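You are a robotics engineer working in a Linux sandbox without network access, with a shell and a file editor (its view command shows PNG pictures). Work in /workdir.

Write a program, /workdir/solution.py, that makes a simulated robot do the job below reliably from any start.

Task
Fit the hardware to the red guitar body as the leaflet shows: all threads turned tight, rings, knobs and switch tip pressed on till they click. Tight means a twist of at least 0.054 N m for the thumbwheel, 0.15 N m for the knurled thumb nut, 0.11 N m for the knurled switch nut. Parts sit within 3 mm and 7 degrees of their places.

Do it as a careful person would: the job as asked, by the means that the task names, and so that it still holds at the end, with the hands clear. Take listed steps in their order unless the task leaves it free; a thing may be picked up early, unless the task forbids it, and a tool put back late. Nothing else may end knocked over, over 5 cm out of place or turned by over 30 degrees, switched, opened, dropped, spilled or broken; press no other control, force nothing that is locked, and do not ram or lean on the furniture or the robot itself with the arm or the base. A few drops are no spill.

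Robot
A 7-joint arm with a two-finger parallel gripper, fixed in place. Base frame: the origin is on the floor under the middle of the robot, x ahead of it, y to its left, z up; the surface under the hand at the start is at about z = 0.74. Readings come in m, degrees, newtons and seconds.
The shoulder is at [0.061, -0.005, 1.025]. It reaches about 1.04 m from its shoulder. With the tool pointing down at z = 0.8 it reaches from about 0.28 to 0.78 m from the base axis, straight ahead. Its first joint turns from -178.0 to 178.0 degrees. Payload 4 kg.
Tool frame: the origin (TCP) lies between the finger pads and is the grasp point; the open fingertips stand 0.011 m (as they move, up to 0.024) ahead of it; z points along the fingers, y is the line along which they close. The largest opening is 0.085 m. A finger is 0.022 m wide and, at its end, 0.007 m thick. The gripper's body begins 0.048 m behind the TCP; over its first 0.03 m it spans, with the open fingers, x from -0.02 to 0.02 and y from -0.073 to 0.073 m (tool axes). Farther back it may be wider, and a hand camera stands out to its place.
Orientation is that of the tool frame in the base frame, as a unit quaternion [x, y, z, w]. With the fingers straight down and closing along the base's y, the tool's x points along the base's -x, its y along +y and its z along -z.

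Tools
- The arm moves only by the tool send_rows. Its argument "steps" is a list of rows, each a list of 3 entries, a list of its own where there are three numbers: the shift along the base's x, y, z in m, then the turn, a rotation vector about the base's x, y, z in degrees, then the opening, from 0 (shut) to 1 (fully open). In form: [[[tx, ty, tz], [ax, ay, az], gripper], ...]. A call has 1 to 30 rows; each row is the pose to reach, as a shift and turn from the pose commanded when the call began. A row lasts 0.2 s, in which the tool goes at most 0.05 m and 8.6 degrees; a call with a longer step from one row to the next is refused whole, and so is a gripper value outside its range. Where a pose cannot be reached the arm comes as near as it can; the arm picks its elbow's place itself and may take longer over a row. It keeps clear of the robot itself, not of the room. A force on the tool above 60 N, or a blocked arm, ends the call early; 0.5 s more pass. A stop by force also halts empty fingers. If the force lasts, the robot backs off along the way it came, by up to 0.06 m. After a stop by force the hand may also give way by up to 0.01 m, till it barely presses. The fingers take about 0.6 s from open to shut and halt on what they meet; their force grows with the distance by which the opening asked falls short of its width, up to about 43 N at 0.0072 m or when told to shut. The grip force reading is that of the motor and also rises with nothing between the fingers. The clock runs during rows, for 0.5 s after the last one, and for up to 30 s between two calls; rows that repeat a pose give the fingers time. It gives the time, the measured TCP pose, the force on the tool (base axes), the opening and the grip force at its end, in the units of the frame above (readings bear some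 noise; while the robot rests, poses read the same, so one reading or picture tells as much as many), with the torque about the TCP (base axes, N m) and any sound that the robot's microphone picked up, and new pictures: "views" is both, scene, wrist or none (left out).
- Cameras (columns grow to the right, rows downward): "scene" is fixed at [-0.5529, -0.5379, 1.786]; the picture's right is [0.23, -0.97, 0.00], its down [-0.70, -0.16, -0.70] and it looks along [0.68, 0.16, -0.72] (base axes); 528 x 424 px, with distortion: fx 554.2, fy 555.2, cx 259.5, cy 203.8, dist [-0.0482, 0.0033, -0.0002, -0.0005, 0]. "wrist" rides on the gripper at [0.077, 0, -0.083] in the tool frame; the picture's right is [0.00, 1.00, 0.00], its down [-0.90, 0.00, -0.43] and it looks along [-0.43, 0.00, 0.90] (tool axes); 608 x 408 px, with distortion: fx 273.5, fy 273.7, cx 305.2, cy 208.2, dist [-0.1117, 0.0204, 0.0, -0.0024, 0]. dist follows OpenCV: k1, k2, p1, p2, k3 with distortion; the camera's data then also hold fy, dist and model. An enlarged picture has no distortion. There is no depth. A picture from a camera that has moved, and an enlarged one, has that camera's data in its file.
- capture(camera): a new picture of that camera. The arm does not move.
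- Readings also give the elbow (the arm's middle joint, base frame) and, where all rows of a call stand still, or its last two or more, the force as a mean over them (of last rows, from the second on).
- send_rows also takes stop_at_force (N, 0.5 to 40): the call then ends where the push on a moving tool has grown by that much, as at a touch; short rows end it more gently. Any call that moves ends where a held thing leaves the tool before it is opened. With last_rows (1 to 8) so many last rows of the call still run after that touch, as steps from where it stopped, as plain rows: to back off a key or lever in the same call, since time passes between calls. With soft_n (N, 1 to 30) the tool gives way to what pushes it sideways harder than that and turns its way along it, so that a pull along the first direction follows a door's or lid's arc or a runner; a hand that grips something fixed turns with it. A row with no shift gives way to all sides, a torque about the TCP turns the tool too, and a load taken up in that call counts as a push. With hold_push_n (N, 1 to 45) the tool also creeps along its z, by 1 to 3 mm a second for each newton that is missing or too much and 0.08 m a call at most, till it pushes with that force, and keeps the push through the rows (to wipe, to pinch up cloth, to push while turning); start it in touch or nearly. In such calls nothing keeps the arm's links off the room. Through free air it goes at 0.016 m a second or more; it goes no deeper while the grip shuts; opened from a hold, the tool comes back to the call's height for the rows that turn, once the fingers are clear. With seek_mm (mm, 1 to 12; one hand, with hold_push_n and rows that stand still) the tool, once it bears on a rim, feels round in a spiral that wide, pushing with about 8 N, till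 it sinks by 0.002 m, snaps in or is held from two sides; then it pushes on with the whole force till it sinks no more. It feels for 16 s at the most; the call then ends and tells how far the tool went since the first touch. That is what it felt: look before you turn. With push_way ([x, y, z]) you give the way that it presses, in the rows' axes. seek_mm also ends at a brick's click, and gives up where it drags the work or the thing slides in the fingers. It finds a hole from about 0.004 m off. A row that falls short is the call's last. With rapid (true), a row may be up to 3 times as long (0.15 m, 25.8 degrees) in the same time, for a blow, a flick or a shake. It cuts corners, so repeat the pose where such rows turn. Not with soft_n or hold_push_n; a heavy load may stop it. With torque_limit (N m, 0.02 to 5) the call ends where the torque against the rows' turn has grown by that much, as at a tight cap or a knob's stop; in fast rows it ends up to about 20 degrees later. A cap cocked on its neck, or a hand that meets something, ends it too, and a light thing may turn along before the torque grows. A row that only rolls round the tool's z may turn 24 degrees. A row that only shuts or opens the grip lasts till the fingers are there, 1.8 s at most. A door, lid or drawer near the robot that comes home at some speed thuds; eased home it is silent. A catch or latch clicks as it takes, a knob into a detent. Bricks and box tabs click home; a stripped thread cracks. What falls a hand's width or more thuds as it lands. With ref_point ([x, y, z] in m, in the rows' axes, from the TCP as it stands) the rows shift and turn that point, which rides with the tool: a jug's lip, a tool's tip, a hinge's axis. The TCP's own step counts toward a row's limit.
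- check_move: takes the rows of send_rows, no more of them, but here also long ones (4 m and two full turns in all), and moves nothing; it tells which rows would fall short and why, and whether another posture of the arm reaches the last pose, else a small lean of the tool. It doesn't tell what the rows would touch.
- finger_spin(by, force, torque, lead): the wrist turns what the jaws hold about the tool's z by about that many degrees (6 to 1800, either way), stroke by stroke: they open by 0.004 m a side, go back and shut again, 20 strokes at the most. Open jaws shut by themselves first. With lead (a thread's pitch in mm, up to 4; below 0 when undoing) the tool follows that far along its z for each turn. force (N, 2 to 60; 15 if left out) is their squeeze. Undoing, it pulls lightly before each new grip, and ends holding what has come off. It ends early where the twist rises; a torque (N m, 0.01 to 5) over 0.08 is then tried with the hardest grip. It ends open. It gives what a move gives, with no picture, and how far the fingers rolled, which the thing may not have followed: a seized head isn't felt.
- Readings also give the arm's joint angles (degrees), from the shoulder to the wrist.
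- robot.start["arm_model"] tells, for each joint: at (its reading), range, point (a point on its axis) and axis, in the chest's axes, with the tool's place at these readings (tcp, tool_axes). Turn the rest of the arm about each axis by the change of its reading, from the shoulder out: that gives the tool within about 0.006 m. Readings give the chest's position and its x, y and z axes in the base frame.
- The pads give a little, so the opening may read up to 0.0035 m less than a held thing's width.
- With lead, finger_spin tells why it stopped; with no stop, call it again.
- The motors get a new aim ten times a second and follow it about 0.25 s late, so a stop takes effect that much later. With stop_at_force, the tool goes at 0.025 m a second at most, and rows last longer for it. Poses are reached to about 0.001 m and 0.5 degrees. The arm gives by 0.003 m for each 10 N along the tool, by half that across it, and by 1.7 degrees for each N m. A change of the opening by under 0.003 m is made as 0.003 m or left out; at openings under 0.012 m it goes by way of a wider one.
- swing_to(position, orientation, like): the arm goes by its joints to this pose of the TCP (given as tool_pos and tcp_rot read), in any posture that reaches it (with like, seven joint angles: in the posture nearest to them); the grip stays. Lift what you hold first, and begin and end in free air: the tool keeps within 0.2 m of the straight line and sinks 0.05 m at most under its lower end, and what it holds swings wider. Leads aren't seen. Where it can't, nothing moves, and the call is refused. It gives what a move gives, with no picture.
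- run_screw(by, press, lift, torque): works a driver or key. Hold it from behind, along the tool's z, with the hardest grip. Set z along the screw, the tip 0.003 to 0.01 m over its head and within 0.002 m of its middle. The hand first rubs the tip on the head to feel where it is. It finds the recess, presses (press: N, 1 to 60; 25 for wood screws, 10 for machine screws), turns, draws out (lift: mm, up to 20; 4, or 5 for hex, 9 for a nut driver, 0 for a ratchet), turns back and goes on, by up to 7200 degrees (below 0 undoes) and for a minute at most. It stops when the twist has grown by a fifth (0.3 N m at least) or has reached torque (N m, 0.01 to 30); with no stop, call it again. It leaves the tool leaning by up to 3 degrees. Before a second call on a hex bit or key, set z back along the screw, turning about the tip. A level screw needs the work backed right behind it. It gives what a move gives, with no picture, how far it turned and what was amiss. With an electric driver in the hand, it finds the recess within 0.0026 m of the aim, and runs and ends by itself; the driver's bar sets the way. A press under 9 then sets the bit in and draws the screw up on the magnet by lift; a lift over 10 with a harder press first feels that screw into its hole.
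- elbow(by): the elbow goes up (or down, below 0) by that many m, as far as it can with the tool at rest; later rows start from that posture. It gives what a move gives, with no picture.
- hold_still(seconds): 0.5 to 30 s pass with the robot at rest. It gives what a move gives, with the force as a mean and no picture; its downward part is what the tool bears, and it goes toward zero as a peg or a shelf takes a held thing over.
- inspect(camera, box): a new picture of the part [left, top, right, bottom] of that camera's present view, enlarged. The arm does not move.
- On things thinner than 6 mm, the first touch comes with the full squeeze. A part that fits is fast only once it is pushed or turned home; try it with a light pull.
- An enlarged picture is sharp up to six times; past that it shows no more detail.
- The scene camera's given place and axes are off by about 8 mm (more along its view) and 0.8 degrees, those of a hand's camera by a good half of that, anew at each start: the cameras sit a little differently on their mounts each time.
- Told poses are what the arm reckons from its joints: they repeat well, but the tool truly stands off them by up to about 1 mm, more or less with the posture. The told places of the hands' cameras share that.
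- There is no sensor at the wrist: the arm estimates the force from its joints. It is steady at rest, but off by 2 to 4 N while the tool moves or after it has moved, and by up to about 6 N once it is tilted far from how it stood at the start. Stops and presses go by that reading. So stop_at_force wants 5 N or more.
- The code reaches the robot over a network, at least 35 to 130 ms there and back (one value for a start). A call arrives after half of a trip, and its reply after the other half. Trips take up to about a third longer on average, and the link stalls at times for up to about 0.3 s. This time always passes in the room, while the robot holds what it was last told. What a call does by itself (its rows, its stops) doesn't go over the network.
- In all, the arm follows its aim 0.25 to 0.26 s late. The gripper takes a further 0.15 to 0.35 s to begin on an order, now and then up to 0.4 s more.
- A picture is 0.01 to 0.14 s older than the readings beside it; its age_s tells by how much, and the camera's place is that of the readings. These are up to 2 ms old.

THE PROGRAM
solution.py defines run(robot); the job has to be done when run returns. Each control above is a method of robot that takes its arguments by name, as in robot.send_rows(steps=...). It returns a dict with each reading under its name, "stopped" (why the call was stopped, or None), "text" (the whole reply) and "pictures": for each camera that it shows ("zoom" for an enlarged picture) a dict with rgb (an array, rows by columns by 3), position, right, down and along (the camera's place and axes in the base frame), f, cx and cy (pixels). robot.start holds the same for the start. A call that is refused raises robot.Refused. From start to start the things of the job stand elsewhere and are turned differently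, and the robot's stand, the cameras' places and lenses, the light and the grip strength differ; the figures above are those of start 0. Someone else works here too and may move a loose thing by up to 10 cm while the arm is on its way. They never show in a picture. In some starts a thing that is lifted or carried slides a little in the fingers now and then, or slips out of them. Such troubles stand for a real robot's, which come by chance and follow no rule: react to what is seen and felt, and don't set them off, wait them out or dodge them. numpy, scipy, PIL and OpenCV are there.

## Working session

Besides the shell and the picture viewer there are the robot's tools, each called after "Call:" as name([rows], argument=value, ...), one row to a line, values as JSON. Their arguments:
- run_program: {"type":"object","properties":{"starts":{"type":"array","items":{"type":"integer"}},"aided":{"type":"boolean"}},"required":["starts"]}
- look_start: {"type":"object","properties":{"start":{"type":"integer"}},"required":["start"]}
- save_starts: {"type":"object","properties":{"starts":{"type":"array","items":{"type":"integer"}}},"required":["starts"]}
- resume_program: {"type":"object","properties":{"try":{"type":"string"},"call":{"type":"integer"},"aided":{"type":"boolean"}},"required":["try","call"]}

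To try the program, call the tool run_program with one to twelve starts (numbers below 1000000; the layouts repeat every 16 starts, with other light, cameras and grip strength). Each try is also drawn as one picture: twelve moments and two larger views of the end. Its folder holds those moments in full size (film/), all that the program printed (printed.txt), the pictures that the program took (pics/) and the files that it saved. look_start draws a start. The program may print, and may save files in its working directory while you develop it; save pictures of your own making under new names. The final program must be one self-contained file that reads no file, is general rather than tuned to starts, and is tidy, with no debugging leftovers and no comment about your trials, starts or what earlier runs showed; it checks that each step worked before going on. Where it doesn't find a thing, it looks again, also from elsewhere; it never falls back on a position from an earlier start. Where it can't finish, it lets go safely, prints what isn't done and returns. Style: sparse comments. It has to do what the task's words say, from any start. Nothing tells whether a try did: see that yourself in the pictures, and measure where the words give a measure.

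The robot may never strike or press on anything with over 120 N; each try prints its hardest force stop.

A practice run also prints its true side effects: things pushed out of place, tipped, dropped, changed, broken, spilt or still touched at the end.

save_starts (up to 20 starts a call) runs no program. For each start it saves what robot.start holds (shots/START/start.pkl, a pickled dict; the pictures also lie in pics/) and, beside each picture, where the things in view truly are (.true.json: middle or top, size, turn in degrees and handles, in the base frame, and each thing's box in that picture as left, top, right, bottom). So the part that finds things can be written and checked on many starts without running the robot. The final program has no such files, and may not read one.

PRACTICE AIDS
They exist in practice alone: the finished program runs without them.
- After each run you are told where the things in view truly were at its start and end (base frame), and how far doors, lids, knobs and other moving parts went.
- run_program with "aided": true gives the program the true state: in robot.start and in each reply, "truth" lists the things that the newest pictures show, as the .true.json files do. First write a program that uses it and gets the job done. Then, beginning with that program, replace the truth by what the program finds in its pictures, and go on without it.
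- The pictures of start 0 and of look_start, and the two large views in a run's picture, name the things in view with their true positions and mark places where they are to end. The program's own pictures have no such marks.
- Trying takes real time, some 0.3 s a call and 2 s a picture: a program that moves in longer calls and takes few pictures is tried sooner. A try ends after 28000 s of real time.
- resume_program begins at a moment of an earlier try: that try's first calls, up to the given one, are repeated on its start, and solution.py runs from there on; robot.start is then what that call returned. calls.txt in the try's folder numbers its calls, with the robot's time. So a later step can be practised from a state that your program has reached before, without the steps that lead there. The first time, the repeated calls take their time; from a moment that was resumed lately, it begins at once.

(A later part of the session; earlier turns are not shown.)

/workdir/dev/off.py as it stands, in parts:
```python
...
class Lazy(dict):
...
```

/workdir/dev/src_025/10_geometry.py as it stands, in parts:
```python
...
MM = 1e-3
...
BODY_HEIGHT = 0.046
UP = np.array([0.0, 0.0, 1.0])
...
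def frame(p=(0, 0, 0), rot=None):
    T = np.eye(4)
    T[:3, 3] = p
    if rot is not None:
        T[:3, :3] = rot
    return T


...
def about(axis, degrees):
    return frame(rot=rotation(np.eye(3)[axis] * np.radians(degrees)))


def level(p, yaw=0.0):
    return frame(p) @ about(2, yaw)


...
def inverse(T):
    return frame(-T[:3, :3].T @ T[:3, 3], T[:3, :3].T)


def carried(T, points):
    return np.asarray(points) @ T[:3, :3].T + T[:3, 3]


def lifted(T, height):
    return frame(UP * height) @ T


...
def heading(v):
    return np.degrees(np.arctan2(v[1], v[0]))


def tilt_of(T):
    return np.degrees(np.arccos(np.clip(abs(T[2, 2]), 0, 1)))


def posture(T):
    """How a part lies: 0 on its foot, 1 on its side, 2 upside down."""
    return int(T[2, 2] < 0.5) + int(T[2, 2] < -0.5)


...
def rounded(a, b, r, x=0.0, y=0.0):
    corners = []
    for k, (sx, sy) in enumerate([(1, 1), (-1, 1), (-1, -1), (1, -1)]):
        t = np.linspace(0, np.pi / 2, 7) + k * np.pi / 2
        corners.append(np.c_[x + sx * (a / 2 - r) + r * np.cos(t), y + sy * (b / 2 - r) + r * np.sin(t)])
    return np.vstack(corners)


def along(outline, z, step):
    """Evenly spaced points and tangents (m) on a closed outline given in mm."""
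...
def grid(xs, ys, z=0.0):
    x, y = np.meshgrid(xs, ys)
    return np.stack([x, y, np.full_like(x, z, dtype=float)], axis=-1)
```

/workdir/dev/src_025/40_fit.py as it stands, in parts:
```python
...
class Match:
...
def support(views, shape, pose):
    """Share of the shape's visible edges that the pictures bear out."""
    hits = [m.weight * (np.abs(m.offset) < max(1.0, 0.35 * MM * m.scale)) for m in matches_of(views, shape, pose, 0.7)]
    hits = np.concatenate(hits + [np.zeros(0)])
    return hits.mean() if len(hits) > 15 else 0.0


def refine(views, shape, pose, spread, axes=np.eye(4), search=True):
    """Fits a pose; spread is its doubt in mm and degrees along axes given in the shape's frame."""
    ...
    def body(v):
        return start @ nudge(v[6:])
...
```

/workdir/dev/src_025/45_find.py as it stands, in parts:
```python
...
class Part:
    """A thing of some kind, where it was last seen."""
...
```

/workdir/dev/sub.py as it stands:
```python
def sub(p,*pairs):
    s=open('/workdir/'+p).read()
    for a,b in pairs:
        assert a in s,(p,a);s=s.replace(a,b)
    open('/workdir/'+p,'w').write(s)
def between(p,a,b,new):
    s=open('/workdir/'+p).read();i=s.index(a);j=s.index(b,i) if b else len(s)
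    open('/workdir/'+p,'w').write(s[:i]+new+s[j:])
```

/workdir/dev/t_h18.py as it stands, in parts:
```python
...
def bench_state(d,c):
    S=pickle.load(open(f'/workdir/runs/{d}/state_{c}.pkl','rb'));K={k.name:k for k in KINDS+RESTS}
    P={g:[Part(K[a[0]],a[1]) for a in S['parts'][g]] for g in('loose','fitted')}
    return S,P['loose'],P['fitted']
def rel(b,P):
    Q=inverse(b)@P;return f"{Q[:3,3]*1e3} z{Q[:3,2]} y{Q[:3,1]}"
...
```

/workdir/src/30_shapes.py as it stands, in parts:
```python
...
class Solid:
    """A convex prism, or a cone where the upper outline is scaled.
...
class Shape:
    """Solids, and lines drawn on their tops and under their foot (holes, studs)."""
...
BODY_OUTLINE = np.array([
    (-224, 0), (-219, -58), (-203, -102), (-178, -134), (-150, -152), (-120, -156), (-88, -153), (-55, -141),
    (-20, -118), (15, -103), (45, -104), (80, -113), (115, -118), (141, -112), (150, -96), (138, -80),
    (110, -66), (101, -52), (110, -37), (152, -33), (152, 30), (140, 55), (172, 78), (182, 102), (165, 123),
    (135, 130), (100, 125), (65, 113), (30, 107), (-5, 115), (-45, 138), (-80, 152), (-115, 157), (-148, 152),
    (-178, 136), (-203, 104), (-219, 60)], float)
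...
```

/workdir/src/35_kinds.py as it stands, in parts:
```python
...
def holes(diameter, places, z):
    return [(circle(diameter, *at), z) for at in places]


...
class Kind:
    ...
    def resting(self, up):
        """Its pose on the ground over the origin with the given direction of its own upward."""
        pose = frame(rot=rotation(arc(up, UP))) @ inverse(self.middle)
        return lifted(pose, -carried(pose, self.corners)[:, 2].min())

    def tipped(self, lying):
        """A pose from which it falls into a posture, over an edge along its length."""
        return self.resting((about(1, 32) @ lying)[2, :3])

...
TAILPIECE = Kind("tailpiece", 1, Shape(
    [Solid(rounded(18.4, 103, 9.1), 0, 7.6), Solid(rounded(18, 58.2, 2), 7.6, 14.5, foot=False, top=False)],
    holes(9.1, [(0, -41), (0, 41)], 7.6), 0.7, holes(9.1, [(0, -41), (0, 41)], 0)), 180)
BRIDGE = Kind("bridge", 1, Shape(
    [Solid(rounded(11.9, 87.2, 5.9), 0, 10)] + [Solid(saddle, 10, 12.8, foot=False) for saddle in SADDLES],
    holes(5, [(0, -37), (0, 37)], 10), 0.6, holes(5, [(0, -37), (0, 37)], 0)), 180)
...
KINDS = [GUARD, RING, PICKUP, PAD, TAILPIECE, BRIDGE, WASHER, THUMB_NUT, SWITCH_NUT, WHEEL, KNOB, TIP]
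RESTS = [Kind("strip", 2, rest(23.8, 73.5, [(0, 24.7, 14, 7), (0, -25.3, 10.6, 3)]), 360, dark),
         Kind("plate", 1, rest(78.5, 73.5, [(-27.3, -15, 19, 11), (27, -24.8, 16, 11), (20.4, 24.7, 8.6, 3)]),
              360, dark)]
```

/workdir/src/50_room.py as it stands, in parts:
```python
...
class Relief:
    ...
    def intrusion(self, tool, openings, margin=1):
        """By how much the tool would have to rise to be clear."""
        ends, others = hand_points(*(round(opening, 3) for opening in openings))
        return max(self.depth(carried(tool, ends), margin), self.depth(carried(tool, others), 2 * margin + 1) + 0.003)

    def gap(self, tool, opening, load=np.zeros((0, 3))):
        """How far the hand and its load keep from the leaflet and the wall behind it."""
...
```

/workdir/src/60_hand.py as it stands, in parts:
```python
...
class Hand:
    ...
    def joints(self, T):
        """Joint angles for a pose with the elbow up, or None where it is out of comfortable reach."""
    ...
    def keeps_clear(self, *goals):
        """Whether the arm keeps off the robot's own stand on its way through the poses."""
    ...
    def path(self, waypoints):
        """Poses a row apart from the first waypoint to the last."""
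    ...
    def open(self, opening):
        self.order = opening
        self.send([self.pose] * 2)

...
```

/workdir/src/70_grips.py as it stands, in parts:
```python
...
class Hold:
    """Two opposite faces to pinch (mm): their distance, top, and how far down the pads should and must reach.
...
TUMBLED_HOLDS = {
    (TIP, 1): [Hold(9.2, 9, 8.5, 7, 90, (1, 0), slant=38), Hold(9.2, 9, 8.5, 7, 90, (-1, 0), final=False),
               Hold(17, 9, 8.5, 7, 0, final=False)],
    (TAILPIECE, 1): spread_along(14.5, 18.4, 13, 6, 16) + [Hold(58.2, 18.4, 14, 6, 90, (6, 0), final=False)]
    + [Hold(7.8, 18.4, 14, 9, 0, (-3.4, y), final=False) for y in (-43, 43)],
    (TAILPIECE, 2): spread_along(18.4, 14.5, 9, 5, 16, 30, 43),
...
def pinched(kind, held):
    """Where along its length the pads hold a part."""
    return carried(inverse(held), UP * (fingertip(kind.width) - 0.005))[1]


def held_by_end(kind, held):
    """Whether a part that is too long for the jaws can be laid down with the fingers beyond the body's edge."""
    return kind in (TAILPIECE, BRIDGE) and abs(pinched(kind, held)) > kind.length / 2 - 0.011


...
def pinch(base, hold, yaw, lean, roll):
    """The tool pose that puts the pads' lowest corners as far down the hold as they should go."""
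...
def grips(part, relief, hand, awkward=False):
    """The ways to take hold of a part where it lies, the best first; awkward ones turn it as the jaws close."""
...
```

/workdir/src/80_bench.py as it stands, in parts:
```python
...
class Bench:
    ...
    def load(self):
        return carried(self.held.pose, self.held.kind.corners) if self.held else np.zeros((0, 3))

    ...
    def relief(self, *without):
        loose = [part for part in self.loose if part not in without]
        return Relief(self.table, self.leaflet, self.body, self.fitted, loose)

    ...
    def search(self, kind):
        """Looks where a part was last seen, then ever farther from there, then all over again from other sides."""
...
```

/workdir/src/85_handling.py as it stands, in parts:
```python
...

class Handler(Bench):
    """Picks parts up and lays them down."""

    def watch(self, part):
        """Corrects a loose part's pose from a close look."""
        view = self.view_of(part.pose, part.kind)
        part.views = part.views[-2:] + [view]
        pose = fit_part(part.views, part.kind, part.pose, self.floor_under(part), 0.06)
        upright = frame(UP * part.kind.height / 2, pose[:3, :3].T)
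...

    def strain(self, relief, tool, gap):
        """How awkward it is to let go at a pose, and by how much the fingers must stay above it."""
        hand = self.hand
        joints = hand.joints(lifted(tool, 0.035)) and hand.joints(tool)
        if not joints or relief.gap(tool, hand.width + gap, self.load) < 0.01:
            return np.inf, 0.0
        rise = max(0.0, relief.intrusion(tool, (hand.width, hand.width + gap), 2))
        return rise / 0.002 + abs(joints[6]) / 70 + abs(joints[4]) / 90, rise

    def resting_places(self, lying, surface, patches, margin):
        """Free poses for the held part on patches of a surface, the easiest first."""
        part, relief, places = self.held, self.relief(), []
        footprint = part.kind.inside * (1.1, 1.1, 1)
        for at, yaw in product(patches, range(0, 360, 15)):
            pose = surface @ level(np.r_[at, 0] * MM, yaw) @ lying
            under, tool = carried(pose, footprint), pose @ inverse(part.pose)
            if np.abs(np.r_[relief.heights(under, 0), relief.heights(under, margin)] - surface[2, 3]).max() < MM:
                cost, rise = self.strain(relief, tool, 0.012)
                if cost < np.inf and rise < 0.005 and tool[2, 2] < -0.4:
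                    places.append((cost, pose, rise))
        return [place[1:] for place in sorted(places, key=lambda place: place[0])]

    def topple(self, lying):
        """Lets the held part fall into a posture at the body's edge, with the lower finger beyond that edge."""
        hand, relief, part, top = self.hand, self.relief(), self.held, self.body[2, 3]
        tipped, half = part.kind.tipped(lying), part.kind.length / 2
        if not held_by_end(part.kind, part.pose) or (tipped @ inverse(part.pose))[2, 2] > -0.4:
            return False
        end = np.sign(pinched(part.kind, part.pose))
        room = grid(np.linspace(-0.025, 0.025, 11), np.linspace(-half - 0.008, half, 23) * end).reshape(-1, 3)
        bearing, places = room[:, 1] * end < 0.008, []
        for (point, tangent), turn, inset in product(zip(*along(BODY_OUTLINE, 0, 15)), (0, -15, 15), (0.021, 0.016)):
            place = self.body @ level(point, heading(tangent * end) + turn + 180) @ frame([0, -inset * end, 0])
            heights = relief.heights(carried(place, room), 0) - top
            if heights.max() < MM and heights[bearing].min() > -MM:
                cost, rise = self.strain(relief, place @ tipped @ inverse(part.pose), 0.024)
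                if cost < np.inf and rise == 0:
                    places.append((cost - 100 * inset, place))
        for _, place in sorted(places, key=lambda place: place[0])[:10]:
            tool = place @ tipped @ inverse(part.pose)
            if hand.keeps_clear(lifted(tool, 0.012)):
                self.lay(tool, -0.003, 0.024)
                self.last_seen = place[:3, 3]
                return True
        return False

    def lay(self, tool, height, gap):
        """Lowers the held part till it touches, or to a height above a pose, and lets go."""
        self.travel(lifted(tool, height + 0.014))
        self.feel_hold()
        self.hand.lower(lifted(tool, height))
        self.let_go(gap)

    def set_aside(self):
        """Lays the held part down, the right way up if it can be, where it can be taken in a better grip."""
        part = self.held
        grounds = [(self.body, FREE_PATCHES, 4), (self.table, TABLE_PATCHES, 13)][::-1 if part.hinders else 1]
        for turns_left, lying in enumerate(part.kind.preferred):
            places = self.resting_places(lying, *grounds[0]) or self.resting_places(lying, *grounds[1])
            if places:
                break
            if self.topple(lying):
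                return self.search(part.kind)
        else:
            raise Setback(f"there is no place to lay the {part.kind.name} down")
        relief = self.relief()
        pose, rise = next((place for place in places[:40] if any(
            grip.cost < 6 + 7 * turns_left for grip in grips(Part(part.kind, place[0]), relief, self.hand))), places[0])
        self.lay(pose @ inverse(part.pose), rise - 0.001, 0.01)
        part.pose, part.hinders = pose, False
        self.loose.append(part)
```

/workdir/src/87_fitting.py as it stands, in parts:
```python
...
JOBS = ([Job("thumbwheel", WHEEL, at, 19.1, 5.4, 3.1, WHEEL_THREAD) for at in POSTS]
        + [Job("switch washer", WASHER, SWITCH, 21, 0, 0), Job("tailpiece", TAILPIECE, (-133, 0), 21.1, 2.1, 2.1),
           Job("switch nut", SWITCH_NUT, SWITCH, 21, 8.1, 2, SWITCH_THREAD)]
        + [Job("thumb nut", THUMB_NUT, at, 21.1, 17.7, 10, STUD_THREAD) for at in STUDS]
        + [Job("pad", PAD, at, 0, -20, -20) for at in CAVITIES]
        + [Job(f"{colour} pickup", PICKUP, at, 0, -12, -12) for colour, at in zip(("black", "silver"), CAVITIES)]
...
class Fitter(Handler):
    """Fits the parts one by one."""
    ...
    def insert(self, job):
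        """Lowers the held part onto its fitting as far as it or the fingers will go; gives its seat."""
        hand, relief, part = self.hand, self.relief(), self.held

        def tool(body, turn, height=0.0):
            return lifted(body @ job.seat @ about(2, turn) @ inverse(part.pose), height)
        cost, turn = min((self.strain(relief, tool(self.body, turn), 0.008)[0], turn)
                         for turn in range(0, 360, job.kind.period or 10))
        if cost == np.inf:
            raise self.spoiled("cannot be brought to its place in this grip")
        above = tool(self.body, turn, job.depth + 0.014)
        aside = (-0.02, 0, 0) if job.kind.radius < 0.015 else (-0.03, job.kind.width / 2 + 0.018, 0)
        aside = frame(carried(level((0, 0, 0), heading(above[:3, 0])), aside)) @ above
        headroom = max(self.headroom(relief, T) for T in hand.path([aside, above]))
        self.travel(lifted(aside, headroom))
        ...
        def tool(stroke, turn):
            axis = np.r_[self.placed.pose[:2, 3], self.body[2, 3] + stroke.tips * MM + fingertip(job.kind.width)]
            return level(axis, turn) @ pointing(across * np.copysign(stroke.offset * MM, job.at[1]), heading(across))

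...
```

View /workdir/v/a.png

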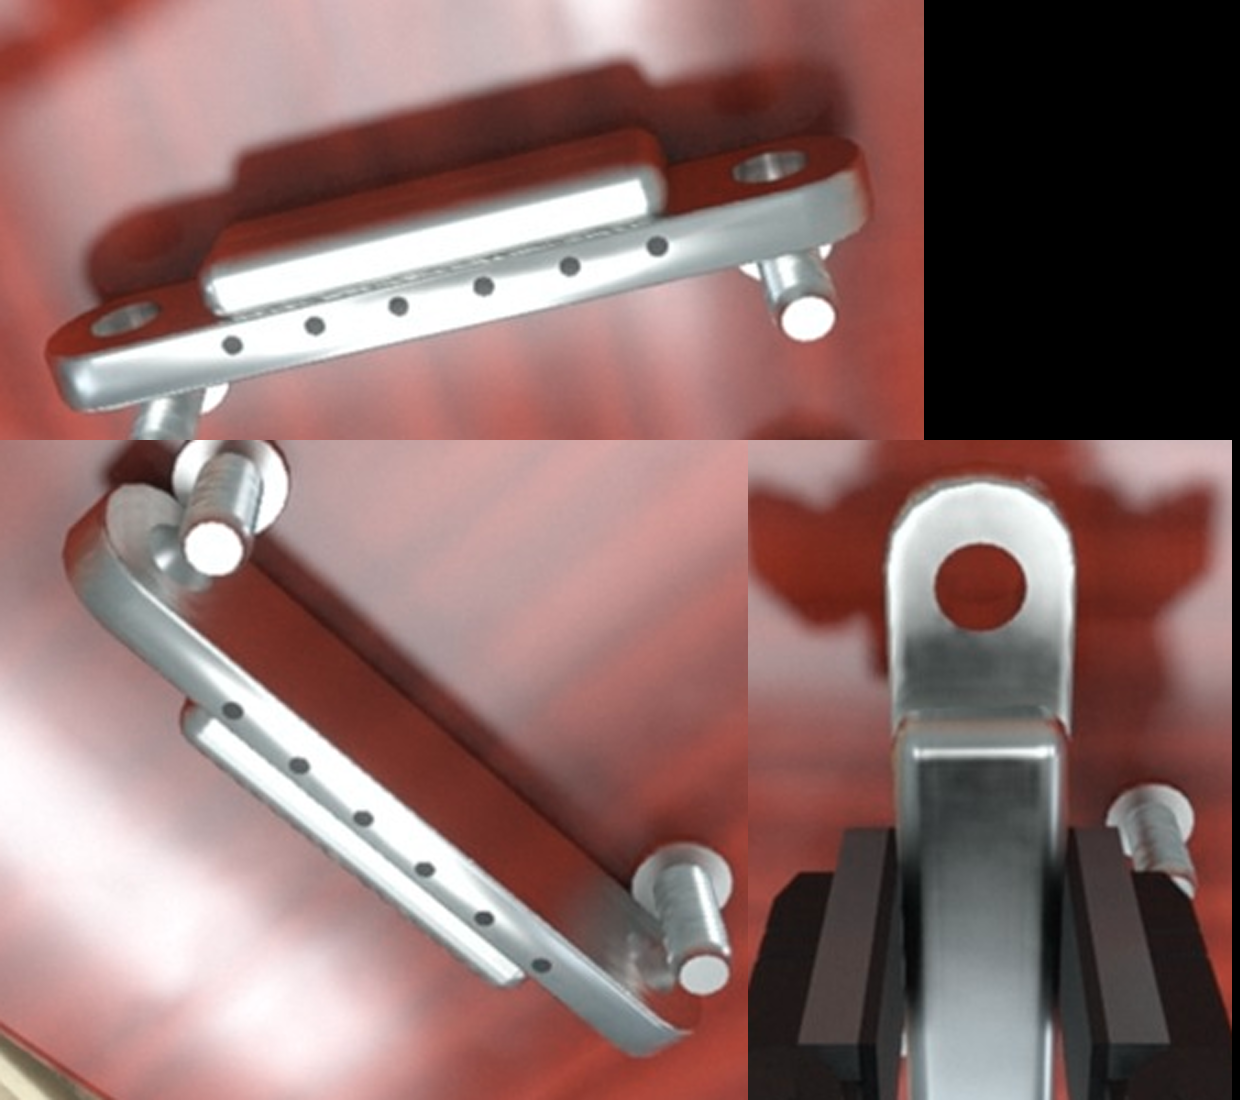

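```bash
cd /workdir; python3 -c "
import json;d=json.load(open('/workdir/shots/1001/pics/000_scene.true.json'))
for t in d['things']: print(t['name'],t.get('size'),t.get('foot_top_z'),end='; ')"; cat > dev/t_tp.py <<'E'
__name__='x';exec(open('/workdir/dev/t_h18.py').read())
L={c:Lazy(e) for c,e in pickle.load(open('/workdir/v/l18.pkl','rb')).items()}
S,loose,fitted=bench_state('026_start18',174);body=S['body']
VV=[[L[c]['view'] for c in cs] for cs in((212,215,218),(221,224,227),(635,639,642))]
T0=body@level([-.1495,-.001,0],180)@TAILPIECE.postures[1]
for fw,ft,w,l,h in [(18.4,7.6,18,58.2,14.5),(18.4,7.6,15,56,14.5),(18.4,7.6,14,56,14),(18.4,7.6,13,56,14.5),(18.4,7.6,14.5,56,13.5),(18.0,7.6,14.5,56,14),(18.4,7.2,14.5,56,14),(18.4,8,14.5,56,14)]:
    sh=Shape([Solid(rounded(fw, 103, fw/2-.1), 0, ft), Solid(rounded(w, l, 2), ft, h, foot=False, top=False)],holes(9.1, [(0, -41), (0, 41)], ft), 0.7, holes(9.1, [(0, -41), (0, 41)], 0))
    out=[]
    for V in VV:
        T=T0
        for sp in((2,2,2,3,2,2),(.7,.7,.7,1,2,1)): T=refine(V,sh,T,sp,TAILPIECE.middle)
        out.append([round(float(support([v],sh,T)),2) for v in V])
    print(fw,ft,w,l,h,out,rel(body,T))
E
timeout 300 python3 dev/t_tp.py
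```

```text
pickup pad [0.038, 0.07, 0.008] [0.74, 0.748]; silver pickup [0.038, 0.07, 0.022] [0.74, 0.762]; pickup pad [0.038, 0.07, 0.008] [0.74, 0.748]; black pickup [0.038, 0.07, 0.022] [0.74, 0.762]; guitar bridge [0.013, 0.088, 0.014] [0.74, 0.753]; tailpiece [0.019, 0.104, 0.015] [0.74, 0.755]; switch washer [0.036, 0.036, 0.002] [0.748, 0.75]; pickguard [0.12, 0.05, 0.003] [0.748, 0.751]; pickup ring [0.048, 0.088, 0.007] [0.74, 0.747]; pickup ring [0.048, 0.088, 0.007] [0.74, 0.747]; thumbwheel [0.018, 0.018, 0.005] [0.741, 0.746]; knurled thumb nut [0.021, 0.021, 0.01] [0.74, 0.75]; thumbwheel [0.018, 0.018, 0.005] [0.748, 0.753]; knurled thumb nut [0.021, 0.021, 0.01] [0.74, 0.75]; gold knob [0.025, 0.025, 0.014] [0.74, 0.754]; gold knob [0.025, 0.025, 0.014] [0.74, 0.754]; 18.4 7.6 18 58.2 14.5 [[0.86, 0.45, 0.28], [0.88, 0.45, 0.41], [0.88, 0.37, 0.36]] [-142.46   -1.93   10.34] z[-1.   -0.    0.01] y[ 0.   -1.    0.01]
18.4 7.6 15 56 14.5 [[0.86, 0.21, 0.46], [0.86, 0.49, 0.49], [0.81, 0.48, 0.36]] [-142.28   -1.61   10.18] z[-1.   -0.   -0.01] y[ 0. -1.  0.]
18.4 7.6 14 56 14 [[0.78, 0.23, 0.47], [0.87, 0.44, 0.51], [0.86, 0.51, 0.27]] [-142.63   -1.76    8.93] z[-1.   -0.   -0.02] y[ 0.   -1.    0.01]
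18.4 7.6 13 56 14.5 [[0.76, 0.42, 0.14], [0.89, 0.46, 0.47], [0.74, 0.46, 0.48]] [-142.22   -1.73   10.32] z[-1.   -0.   -0.02] y[ 0. -1.  0.]
18.4 7.6 14.5 56 13.5 [[0.76, 0.46, 0.28], [0.81, 0.56, 0.39], [0.84, 0.57, 0.3]] [-142.75   -1.85    8.84] z[-1.   -0.   -0.02] y[ 0. -1. -0.]
18.0 7.6 14.5 56 14 [[0.78, 0.22, 0.47], [0.88, 0.5, 0.41], [0.82, 0.49, 0.33]] [-142.56   -1.76    9.17] z[-1.   -0.01 -0.03] y[ 0.01 -1.    0.02]
18.4 7.2 14.5 56 14 [[0.78, 0.44, 0.36], [0.81, 0.48, 0.5], [0.71, 0.5, 0.44]] [-142.25   -1.39   10.43] z[-1.   -0.   -0.02] y[ 0. -1. -0.]
18.4 8 14.5 56 14 [[0.28, 0.39, 0.51], [0.76, 0.48, 0.29], [0.87, 0.43, 0.29]] [-142.55   -1.76    8.85] z[-1.    0.   -0.01] y[-0. -1.  0.]
```

```bash
cd /workdir; python3 - <<'E'
exec(open('dev/sub.py').read())
sub('src/35_kinds.py',('Solid(rounded(18, 58.2, 2), 7.6, 14.5','Solid(rounded(15.5, 57, 2), 7.6, 14.5'))
E
cat > dev/t_top.py <<'E'
exec(open('/workdir/dev/off.py').read())
class Fake:
    class Refused(Exception): pass
    def __init__(s,S):
        s.start=dict(S['reply'],arm_model=S['arm_model'],pictures=dict(wrist=dict(S['lens'],rgb=np.zeros((408,608,3),np.uint8))))
    def check_move(s,**k): return dict(text='every row')
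def bench(d,n):
    S=pickle.load(open(sorted(glob.glob(f'/workdir/runs/{d}/state_*.pkl'),key=lambda f:int(f.split('_')[-1][:-4]))[n],'rb'));K={k.name:k for k in KINDS+RESTS}
    f=Fitter(Fake(S));f.body=S['body'];f.table=S.get('table',lifted(f.body,-BODY_HEIGHT));f.leaflet=S['leaflet'];f.hand.mount=S['mount']
    f.loose,f.fitted=([Part(K[a[0]],a[1]) for a in S['parts'][g]] for g in('loose','fitted'))
    return f
def rel(b,P):
    Q=inverse(b)@P;return f"{(Q[:3,3]*1e3).round()} z{Q[:3,2]} y{Q[:3,1]}"
if __name__=='__main__':
 for d in('025_start20','025_start22','026_start17'):
  for kind,n,at in((TAILPIECE,3,(-.1495,0)),(BRIDGE,14,(-.105,0.005)),(BRIDGE,14,(-.16,.07))):
    for lies in(1,2):
      f=bench(d,n);f.loose=[p for p in f.loose if p.kind is not kind];f.search=lambda k:None
      part=Part(kind,f.body@level([*at,0],180)@kind.postures[lies]);f.loose.append(part)
      out=[]
      def lay(tool,h,gap):
          out.append((tool@part.pose,tool,gap));f.held=None
      f.lay=lay
      for step in range(5):
        t=time.time();G=grips(part,f.relief(part),f.hand)
        if not G: print('  no grip');break
        g=G[0];print(d[4:],kind.name,posture(part.pose),f'cost {g.cost:.1f} tilt {tilt_of(g.tool):.0f} y {pinched(kind,g.held)*1e3:.0f} final {g.final}',end=' ')
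        if g.final: print();break
        f.loose.remove(part);f.held=part;part.pose=g.held;f.hand.reply['grip_width']=g.width;f.grip=g
        f.set_aside();P,T,gap=out[-1];print('->',rel(f.body,P)[:60],gap,np.round(f.hand.joints(T)),f'{time.time()-t:.1f}s')
        if gap>.02:
            lying=kind.postures[posture(about(1,-32)@kind.resting(P[2,:3]) if P[2,0]<0 else about(1,32)@kind.resting(P[2,:3]))]
            part.pose=level(np.r_[carried(P,UP*kind.height/2)[:2],f.body[2,3]],heading(P[:3,1])-90)@lying;f.loose.append(part)
E
timeout 500 python3 dev/t_top.py | cut -c1-190
```

```text
start20 tailpiece 1 cost 10.3 tilt 46 y -0 final False -> [-183.    5.   -0.] z[0. 0. 1.] y[ 0.71 -0.71 -0.  ] 0.01 [-14.  66.   0.  56. -21.  97. -26.] 0.4s
start20 tailpiece 0 cost 0.4 tilt 0 y 0 final True 
start20 tailpiece 2 cost 21.0 tilt 0 y -0 final False -> [-183.    5.   15.] z[-0. -0. -1.] y[-0.  1.  0.] 0.01 [  1.  38.   0. 100.   0.  42.  -1.] 1.4s
start20 tailpiece 2 cost 15.7 tilt 0 y -43 final False -> [-183.    5.   15.] z[ 0. -0. -1.] y[-0. -1. -0.] 0.01 [ 1. 42.  0. 91.  0. 47. -1.] 1.5s
start20 tailpiece 2 cost 15.7 tilt 0 y -43 final False -> [-51. 120.  14.] z[-0.84  0.1  -0.53] y[-0.12 -0.99 -0.  ] 0.024 [ -34.   83.    0.   26.  -50.  101. -149.] 1.3s
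start20 tailpiece 1 cost 8.8 tilt 0 y 43 final False -> [-205.   -3.    5.] z[0.18 0.5  0.85] y[-0.94  0.34 -0.  ] 0.024 [ 38.  53.   0. 139. 128.  65.  79.] 0.8s
start20 tailpiece 0 cost 0.6 tilt 0 y -0 final True 
start20 bridge 1 cost 23.9 tilt 15 y -2 final False -> [-177.    5.    6.] z[-1.  0.  0.] y[-0. -1.  0.] 0.01 [  2.  33.   0. 111.   1.  25.  -2.] 3.9s
start20 bridge 1 cost 8.5 tilt 0 y 36 final False -> [-209.   -1.    3.] z[0.18 0.5  0.85] y[-0.94  0.34 -0.  ] 0.024 [ 38.  53.   0. 139. 128.  65.  79.] 1.0s
start20 bridge 0 cost 0.5 tilt 0 y -0 final True 
start20 bridge 2 cost 28.7 tilt 10 y 2 final False -> [-183.    5.   13.] z[-0.  0. -1.] y[-0.  1. -0.] 0.01 [  2.  33.   0. 111.   1.  26.  -2.] 1.8s
start20 bridge 2 cost 15.5 tilt 0 y -36 final False -> [-183.    5.   13.] z[ 0. -0. -1.] y[-0. -1. -0.] 0.01 [ 1. 41.  0. 92.  0. 46. -1.] 1.9s
start20 bridge 2 cost 15.5 tilt 0 y -36 final False -> [-51. 125.  10.] z[-0.84  0.1  -0.53] y[-0.12 -0.99 -0.  ] 0.024 [ -34.   83.    0.   27.  -50.  100. -148.] 1.8s
start20 bridge 1 cost 8.5 tilt 0 y 36 final False -> [-209.   -1.    3.] z[0.18 0.5  0.85] y[-0.94  0.34 -0.  ] 0.024 [ 38.  53.   0. 139. 128.  65.  79.] 1.1s
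start20 bridge 0 cost 0.5 tilt 0 y -0 final True 
start20 bridge 1 cost 8.4 tilt 0 y -36 final False -> [-177.    5.    6.] z[-1.  0.  0.] y[-0. -1. -0.] 0.01 [ 1. 42.  0. 92.  0. 46. -1.] 1.3s
start20 bridge 1 cost 8.5 tilt 0 y 36 final False -> [-209.   -1.    3.] z[0.18 0.5  0.85] y[-0.94  0.34 -0.  ] 0.024 [ 38.  53.   0. 139. 128.  65.  79.] 1.1s
start20 bridge 0 cost 0.5 tilt 0 y -0 final True 
start20 bridge 2 cost 15.4 tilt 0 y 36 final False -> [-157.  131.   10.] z[ 0.83  0.19 -0.53] y[-0.23  0.97 -0.   0.024 [ 25.  69.   0.  63.  58.  77. -42.] 1.6s
start20 bridge 1 cost 8.6 tilt 0 y -36 final False -> [-53. 125.   3.] z[-0.53  0.06  0.85] y[-0.12 -0.99 -0.  ] 0.024 [ -34.   83.    0.   27.  -50.  100. -148.] 1.0s
start20 bridge 0 cost 0.0 tilt 0 y 0 final True 
start22 tailpiece 1 cost 10.5 tilt 46 y -0 final False -> [-183.    5.    0.] z[0. 0. 1.] y[-0.26  0.97  0.  ] 0.01 [96. 70.  0. 46. 34. 93. 47.] 0.3s
start22 tailpiece 0 cost 0.1 tilt 0 y -0 final True 
start22 tailpiece 2 cost 21.2 tilt 0 y -0 final False -> [-183.    5.   15.] z[-0. -0. -1.] y[-0.5   0.87  0.  ] 0.01 [77. 49.  0. 76. -0. 55. -2.] 1.4s
start22 tailpiece 2 cost 15.7 tilt 0 y -43 final False -> [-183.    5.   15.] z[ 0.  0. -1.] y[ 0.5  -0.87 -0.  ] 0.01 [77. 54.  0. 64. -0. 62. -2.] 1.4s
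start22 tailpiece 2 cost 15.7 tilt 0 y -43 final False -> [-51. 120.  14.] z[-0.84  0.1  -0.53] y[-0.12 -0.99  0.  ] 0.024 [  35.   68.    0.   65.  -64.   71. -141.] 1.2s
start22 tailpiece 1 cost 8.9 tilt 0 y 43 final False -> [-202.  -30.    5.] z[0.09 0.52 0.85] y[-0.98  0.17 -0.  ] 0.024 [111.  55.   0. 104.  91.  55. 114.] 0.7s
start22 tailpiece 0 cost 0.4 tilt 0 y 0 final True 
start22 bridge 1 cost 24.1 tilt 15 y -2 final False -> [-177.    8.    6.] z[-0.87 -0.5   0.  ] y[ 0.5  -0.87  0.   0.01 [77. 43.  0. 90.  1. 37. -3.] 3.7s
start22 bridge 1 cost 8.5 tilt 0 y -36 final False -> [-177.    8.    6.] z[-0.87 -0.5   0.  ] y[ 0.5  -0.87  0.   0.01 [77. 53.  0. 67. -0. 60. -2.] 1.1s
start22 bridge 1 cost 8.5 tilt 0 y -36 final False -> [-177.    8.    6.] z[-0.87 -0.5   0.  ] y[ 0.5  -0.87  0.   0.01 [77. 53.  0. 67. -0. 60. -2.] 1.1s
start22 bridge 1 cost 8.5 tilt 0 y -36 final False -> [-177.    8.    6.] z[-0.87 -0.5   0.  ] y[ 0.5  -0.87  0.   0.01 [77. 53.  0. 67. -0. 60. -2.] 1.1s
start22 bridge 1 cost 8.5 tilt 0 y -36 final False -> [-177.    8.    6.] z[-0.87 -0.5   0.  ] y[ 0.5  -0.87  0.   0.01 [77. 53.  0. 67. -0. 60. -2.] 1.1s
start22 bridge 2 cost 28.9 tilt 10 y 2 final False -> [-183.    5.   13.] z[-0. -0. -1.] y[-0.5   0.87 -0.  ] 0.01 [77. 43.  0. 89.  1. 38. -3.] 1.7s
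start22 bridge 2 cost 15.5 tilt 0 y -36 final False -> [-183.    5.   13.] z[ 0.  0. -1.] y[ 0.5  -0.87  0.  ] 0.01 [77. 53.  0. 66. -0. 60. -2.] 1.7s
start22 bridge 2 cost 15.5 tilt 0 y 36 final False -> [-176.  116.   10.] z[ 0.68  0.51 -0.53] y[-0.6  0.8 -0. ] 0.024 [ 95.  82.   0.  30.  56.  89. -25.] 1.6s
start22 bridge 1 cost 8.5 tilt 0 y 36 final False -> [-174.  117.    3.] z[0.42 0.32 0.85] y[-0.6  0.8  0. ] 0.024 [ 94.  82.   0.  30.  56.  89. -25.] 0.9s
start22 bridge 0 cost 0.1 tilt 0 y -0 final True 
start22 bridge 1 cost 8.7 tilt 0 y -36 final False -> [-177.    8.    6.] z[-0.87 -0.5   0.  ] y[ 0.5  -0.87 -0.   0.01 [77. 53.  0. 67. -0. 60. -2.] 1.1s
start22 bridge 1 cost 8.5 tilt 0 y -36 final False -> [-177.    8.    6.] z[-0.87 -0.5   0.  ] y[ 0.5  -0.87  0.   0.01 [77. 53.  0. 67. -0. 60. -2.] 1.1s
start22 bridge 1 cost 8.5 tilt 0 y -36 final False -> [-177.    8.    6.] z[-0.87 -0.5   0.  ] y[ 0.5  -0.87  0.   0.01 [77. 53.  0. 67. -0. 60. -2.] 1.1s
start22 bridge 1 cost 8.5 tilt 0 y -36 final False -> [-177.    8.    6.] z[-0.87 -0.5   0.  ] y[ 0.5  -0.87  0.   0.01 [77. 53.  0. 67. -0. 60. -2.] 1.1s
start22 bridge 1 cost 8.5 tilt 0 y -36 final False -> [-177.    8.    6.] z[-0.87 -0.5   0.  ] y[ 0.5  -0.87  0.   0.01 [77. 53.  0. 67. -0. 60. -2.] 1.1s
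start22 bridge 2 cost 15.7 tilt 0 y 36 final False -> [-176.  116.   10.] z[ 0.68  0.51 -0.53] y[-0.6  0.8 -0. ] 0.024 [ 95.  82.   0.  30.  56.  89. -25.] 1.6s
start22 bridge 1 cost 8.5 tilt 0 y 36 final False -> [-174.  117.    3.] z[0.42 0.32 0.85] y[-0.6  0.8  0. ] 0.024 [ 94.  82.   0.  30.  56.  89. -25.] 0.9s
start22 bridge 0 cost 0.1 tilt 0 y -0 final True 
start17 tailpiece 1 cost 10.4 tilt 46 y -0 final False -> [-183.    5.    0.] z[ 0. -0.  1.] y[ 0.26  0.97 -0.  ] 0.01 [ 34.  73.   0.  38.  28. 102.  39.] 0.3s
start17 tailpiece 0 cost 0.3 tilt 0 y 0 final True 
start17 tailpiece 2 cost 21.1 tilt 0 y -0 final False -> [-183.    5.   15.] z[-0. -0. -1.] y[-0.26  0.97  0.  ] 0.01 [17. 45.  0. 84.  0. 51. -2.] 1.4s
start17 tailpiece 2 cost 15.7 tilt 0 y -43 final False -> [-183.    5.   15.] z[ 0.  0. -1.] y[ 0.26 -0.97 -0.  ] 0.01 [17. 50.  0. 73.  0. 57. -2.] 1.4s
start17 tailpiece 2 cost 15.7 tilt 0 y -43 final False -> [-51. 120.  14.] z[-0.84  0.1  -0.53] y[-0.12 -0.99 -0.  ] 0.024 [ -21.   77.    0.   40.  -55.   87. -150.] 1.2s
start17 tailpiece 1 cost 8.8 tilt 0 y 43 final False -> [-202.  -30.    5.] z[0.09 0.52 0.85] y[-0.98  0.17 -0.  ] 0.024 [ 51.  52.   0. 125. 117.  57.  93.] 0.7s
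start17 tailpiece 0 cost 0.5 tilt 0 y 0 final True 
start17 bridge 1 cost 24.0 tilt 15 y -2 final False -> [-177.    7.    6.] z[-0.97 -0.26  0.  ] y[ 0.26 -0.97  0.   0.01 [18. 40.  0. 96.  1. 34. -3.] 3.8s
start17 bridge 1 cost 8.5 tilt 0 y 36 final False -> [-206.  -44.    3.] z[0.09 0.52 0.85] y[-0.98  0.17  0.  ] 0.024 [ 53.  52.   0. 127. 116.  58.  91.] 1.1s
start17 bridge 0 cost 0.5 tilt 0 y 0 final True 
start17 bridge 2 cost 28.7 tilt 10 y 2 final False -> [-183.    5.   13.] z[-0. -0. -1.] y[-0.26  0.97 -0.  ] 0.01 [18. 40.  0. 96.  1. 34. -3.] 1.9s
start17 bridge 2 cost 15.5 tilt 0 y -36 final False -> [-183.    5.   13.] z[ 0.  0. -1.] y[ 0.26 -0.97 -0.  ] 0.01 [17. 49.  0. 75.  0. 56. -2.] 1.9s
start17 bridge 2 cost 15.5 tilt 0 y -36 final False -> [-51. 125.  10.] z[-0.84  0.1  -0.53] y[-0.12 -0.99  0.  ] 0.024 [ -21.   77.    0.   41.  -55.   86. -149.] 1.9s
start17 bridge 1 cost 8.5 tilt 0 y 36 final False -> [-206.  -44.    3.] z[0.09 0.52 0.85] y[-0.98  0.17 -0.  ] 0.024 [ 53.  52.   0. 127. 116.  58.  91.] 1.2s
start17 bridge 0 cost 0.5 tilt 0 y 0 final True 
start17 bridge 1 cost 8.6 tilt 0 y -36 final False -> [-177.    7.    6.] z[-0.97 -0.26  0.  ] y[ 0.26 -0.97 -0.   0.01 [17. 49.  0. 75.  0. 56. -2.] 1.3s
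start17 bridge 1 cost 8.5 tilt 0 y 36 final False -> [-206.  -44.    3.] z[0.09 0.52 0.85] y[-0.98  0.17  0.  ] 0.024 [ 53.  52.   0. 127. 116.  58.  91.] 1.1s
start17 bridge 0 cost 0.5 tilt 0 y 0 final True 
start17 bridge 2 cost 15.6 tilt 0 y 36 final False -> [-166.  124.   10.] z[ 0.75  0.4  -0.53] y[-0.47  0.88  0.   0.024 [ 37.  75.   0.  47.  58.  80. -31.] 1.8s
start17 bridge 1 cost 8.6 tilt 0 y -36 final False -> [-53. 125.   3.] z[-0.53  0.06  0.85] y[-0.12 -0.99 -0.  ] 0.024 [ -21.   77.    0.   42.  -56.   86. -149.] 1.2s
start17 bridge 0 cost 0.1 tilt 0 y 0 final True 
```

```bash
cd /workdir; python3 - <<'E'
exec(open('dev/sub.py').read())
between('src/85_handling.py','    def strain(self','    def resting_places','''    def strain(self, relief, tool, width, gap):
        """How awkward it is to let go at a pose, and by how much the fingers must stay above it."""
        hand = self.hand
        joints = hand.joints(lifted(tool, 0.035)) and hand.joints(tool)
        if not joints or relief.gap(tool, width + gap, self.load) < 0.01:
            return np.inf, 0.0
        rise = max(0.0, relief.intrusion(tool, (width, width + gap), 2))
        return rise / 0.002 + abs(joints[6]) / 70 + abs(joints[4]) / 90, rise

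''')
sub('src/85_handling.py',('self.strain(relief, tool, 0.012)','self.strain(relief, tool, self.hand.width, 0.012)'))
sub('src/87_fitting.py',('self.strain(relief, tool(self.body, turn), 0.008)','self.strain(relief, tool(self.body, turn), hand.width, 0.008)'))
between('src/85_handling.py','    def topple(self','    def lay(self','''    def brinks(self, relief, kind, held, width, lying):
        """Tool poses that let a long part fall into a posture at the body's edge, the lower finger beyond that edge."""
        tool, end, places = kind.tipped(lying) @ inverse(held), np.sign(pinched(kind, held)), []
        if not held_by_end(kind, held) or tool[2, 2] > -0.4:
            return []
        room = grid(np.linspace(-0.022, 0.022, 9), np.linspace(-0.008 - kind.length / 2, kind.length / 2, 23))
        room = room.reshape(-1, 3) * (1, end, 1)
        for (point, way), turn, inset in product(zip(*along(BODY_OUTLINE, 0, 12)), range(-30, 31, 15), (0.021, 0.016)):
            place = self.body @ level(point, heading(-way * end) + turn) @ frame([0, -inset * end, 0])
            heights = relief.heights(carried(place, room), 0) - self.body[2, 3]
            if heights.max() < MM and heights[room[:, 1] * end < 0.008].min() > -MM:
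                cost, rise = self.strain(relief, place @ tool, width, TOPPLE_GAP)
                if cost < np.inf and rise == 0:
                    places.append((cost - 100 * inset, place @ tool))
        return [tool for _, tool in sorted(places, key=lambda place: place[0])]

''')
sub('src/85_handling.py',('''            if self.topple(lying):
                return self.search(part.kind)
''','''            for tool in self.brinks(relief, part.kind, part.pose, self.hand.width, lying)[:10]:
                if self.hand.keeps_clear(lifted(tool, 0.012)):
                    self.lay(tool, -0.003, TOPPLE_GAP)
                    self.last_seen = carried(tool, part.middle)
                    return self.search(part.kind)
'''),('''        part = self.held
        grounds''','''        part, relief = self.held, self.relief()
        grounds'''),('''        relief = self.relief()
        pose, rise = next''','''        pose, rise = next'''),
('class Handler(Bench):','TOPPLE_GAP = 0.024\n\n\nclass Handler(Bench):'))
E
cat > dev/t_top2.py <<'E'
__name__='x';exec(open('/workdir/dev/t_top.py').read())
for d in sorted(glob.glob('/workdir/runs/02[56]_*'),key=lambda d:int(d.split('start')[1])%16):
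    d=os.path.basename(d);f=bench(d,0);o=f'{int(d.split("start")[1])%16:2d} {(carried(inverse(f.body),f.hand.shoulder)[:2]*1e3).round()}'
    for kind,n in((TAILPIECE,3),(BRIDGE,14)):
        f.fitted=[Part(j.kind,f.body@j.seat) for j in JOBS[:n]];gone={j.kind for j in JOBS[:n+1]};f.loose=[p for p in f.loose if p.kind not in gone]
        relief=f.relief();h=TUMBLED_HOLDS[kind,1][-1];r=[]
        for end in(1,-1):
            for yaw in(90,-90):
                hold=Hold(h.width/MM,h.top/MM,h.bite/MM,1,0,(h.at[0]/MM,end*abs(h.at[1])/MM))
                held=inverse(pinch(np.eye(4),hold,yaw,0,0))@kind.postures[1]
                r.append(len(f.brinks(relief,kind,held,h.width,kind.postures[0])))
        o+=f' {kind.name} {r}'
    print(o)
E
timeout 560 python3 dev/t_top2.py
```

```text
 0 [ -13. -482.] tailpiece [75, 73, 5, 0] bridge [39, 36, 4, 0]
 1 [ -21. -514.] tailpiece [74, 73, 3, 0] bridge [36, 36, 4, 0]
 2 [ -12. -482.] tailpiece [75, 73, 5, 0] bridge [39, 36, 4, 0]
 3 [-113. -482.] tailpiece [70, 70, 3, 0] bridge [35, 35, 3, 0]
 4 [-171. -464.] tailpiece [68, 68, 7, 4] bridge [31, 31, 5, 2]
 5 [ -63. -482.] tailpiece [76, 76, 5, 0] bridge [39, 39, 4, 0]
 6 [ 122. -482.] tailpiece [65, 59, 5, 0] bridge [32, 29, 4, 0]
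 7 [-163. -531.] tailpiece [70, 70, 0, 0] bridge [35, 35, 0, 0]
 8 [-164. -482.] tailpiece [69, 69, 3, 3] bridge [35, 35, 4, 1]
 9 [ -64. -482.] tailpiece [76, 76, 5, 0] bridge [39, 39, 4, 0]
10 [ -64. -582.] tailpiece [67, 60, 0, 0] bridge [34, 31, 0, 0]
11 [ -64. -482.] tailpiece [76, 76, 5, 0] bridge [39, 39, 4, 0]
12 [-170. -464.] tailpiece [68, 68, 7, 4] bridge [32, 32, 5, 2]
13 [ -13. -532.] tailpiece [73, 64, 0, 0] bridge [36, 31, 1, 0]
14 [ -64. -581.] tailpiece [67, 60, 0, 0] bridge [34, 31, 0, 0]
15 [-214. -481.] tailpiece [55, 55, 4, 4] bridge [27, 27, 2, 2]
```

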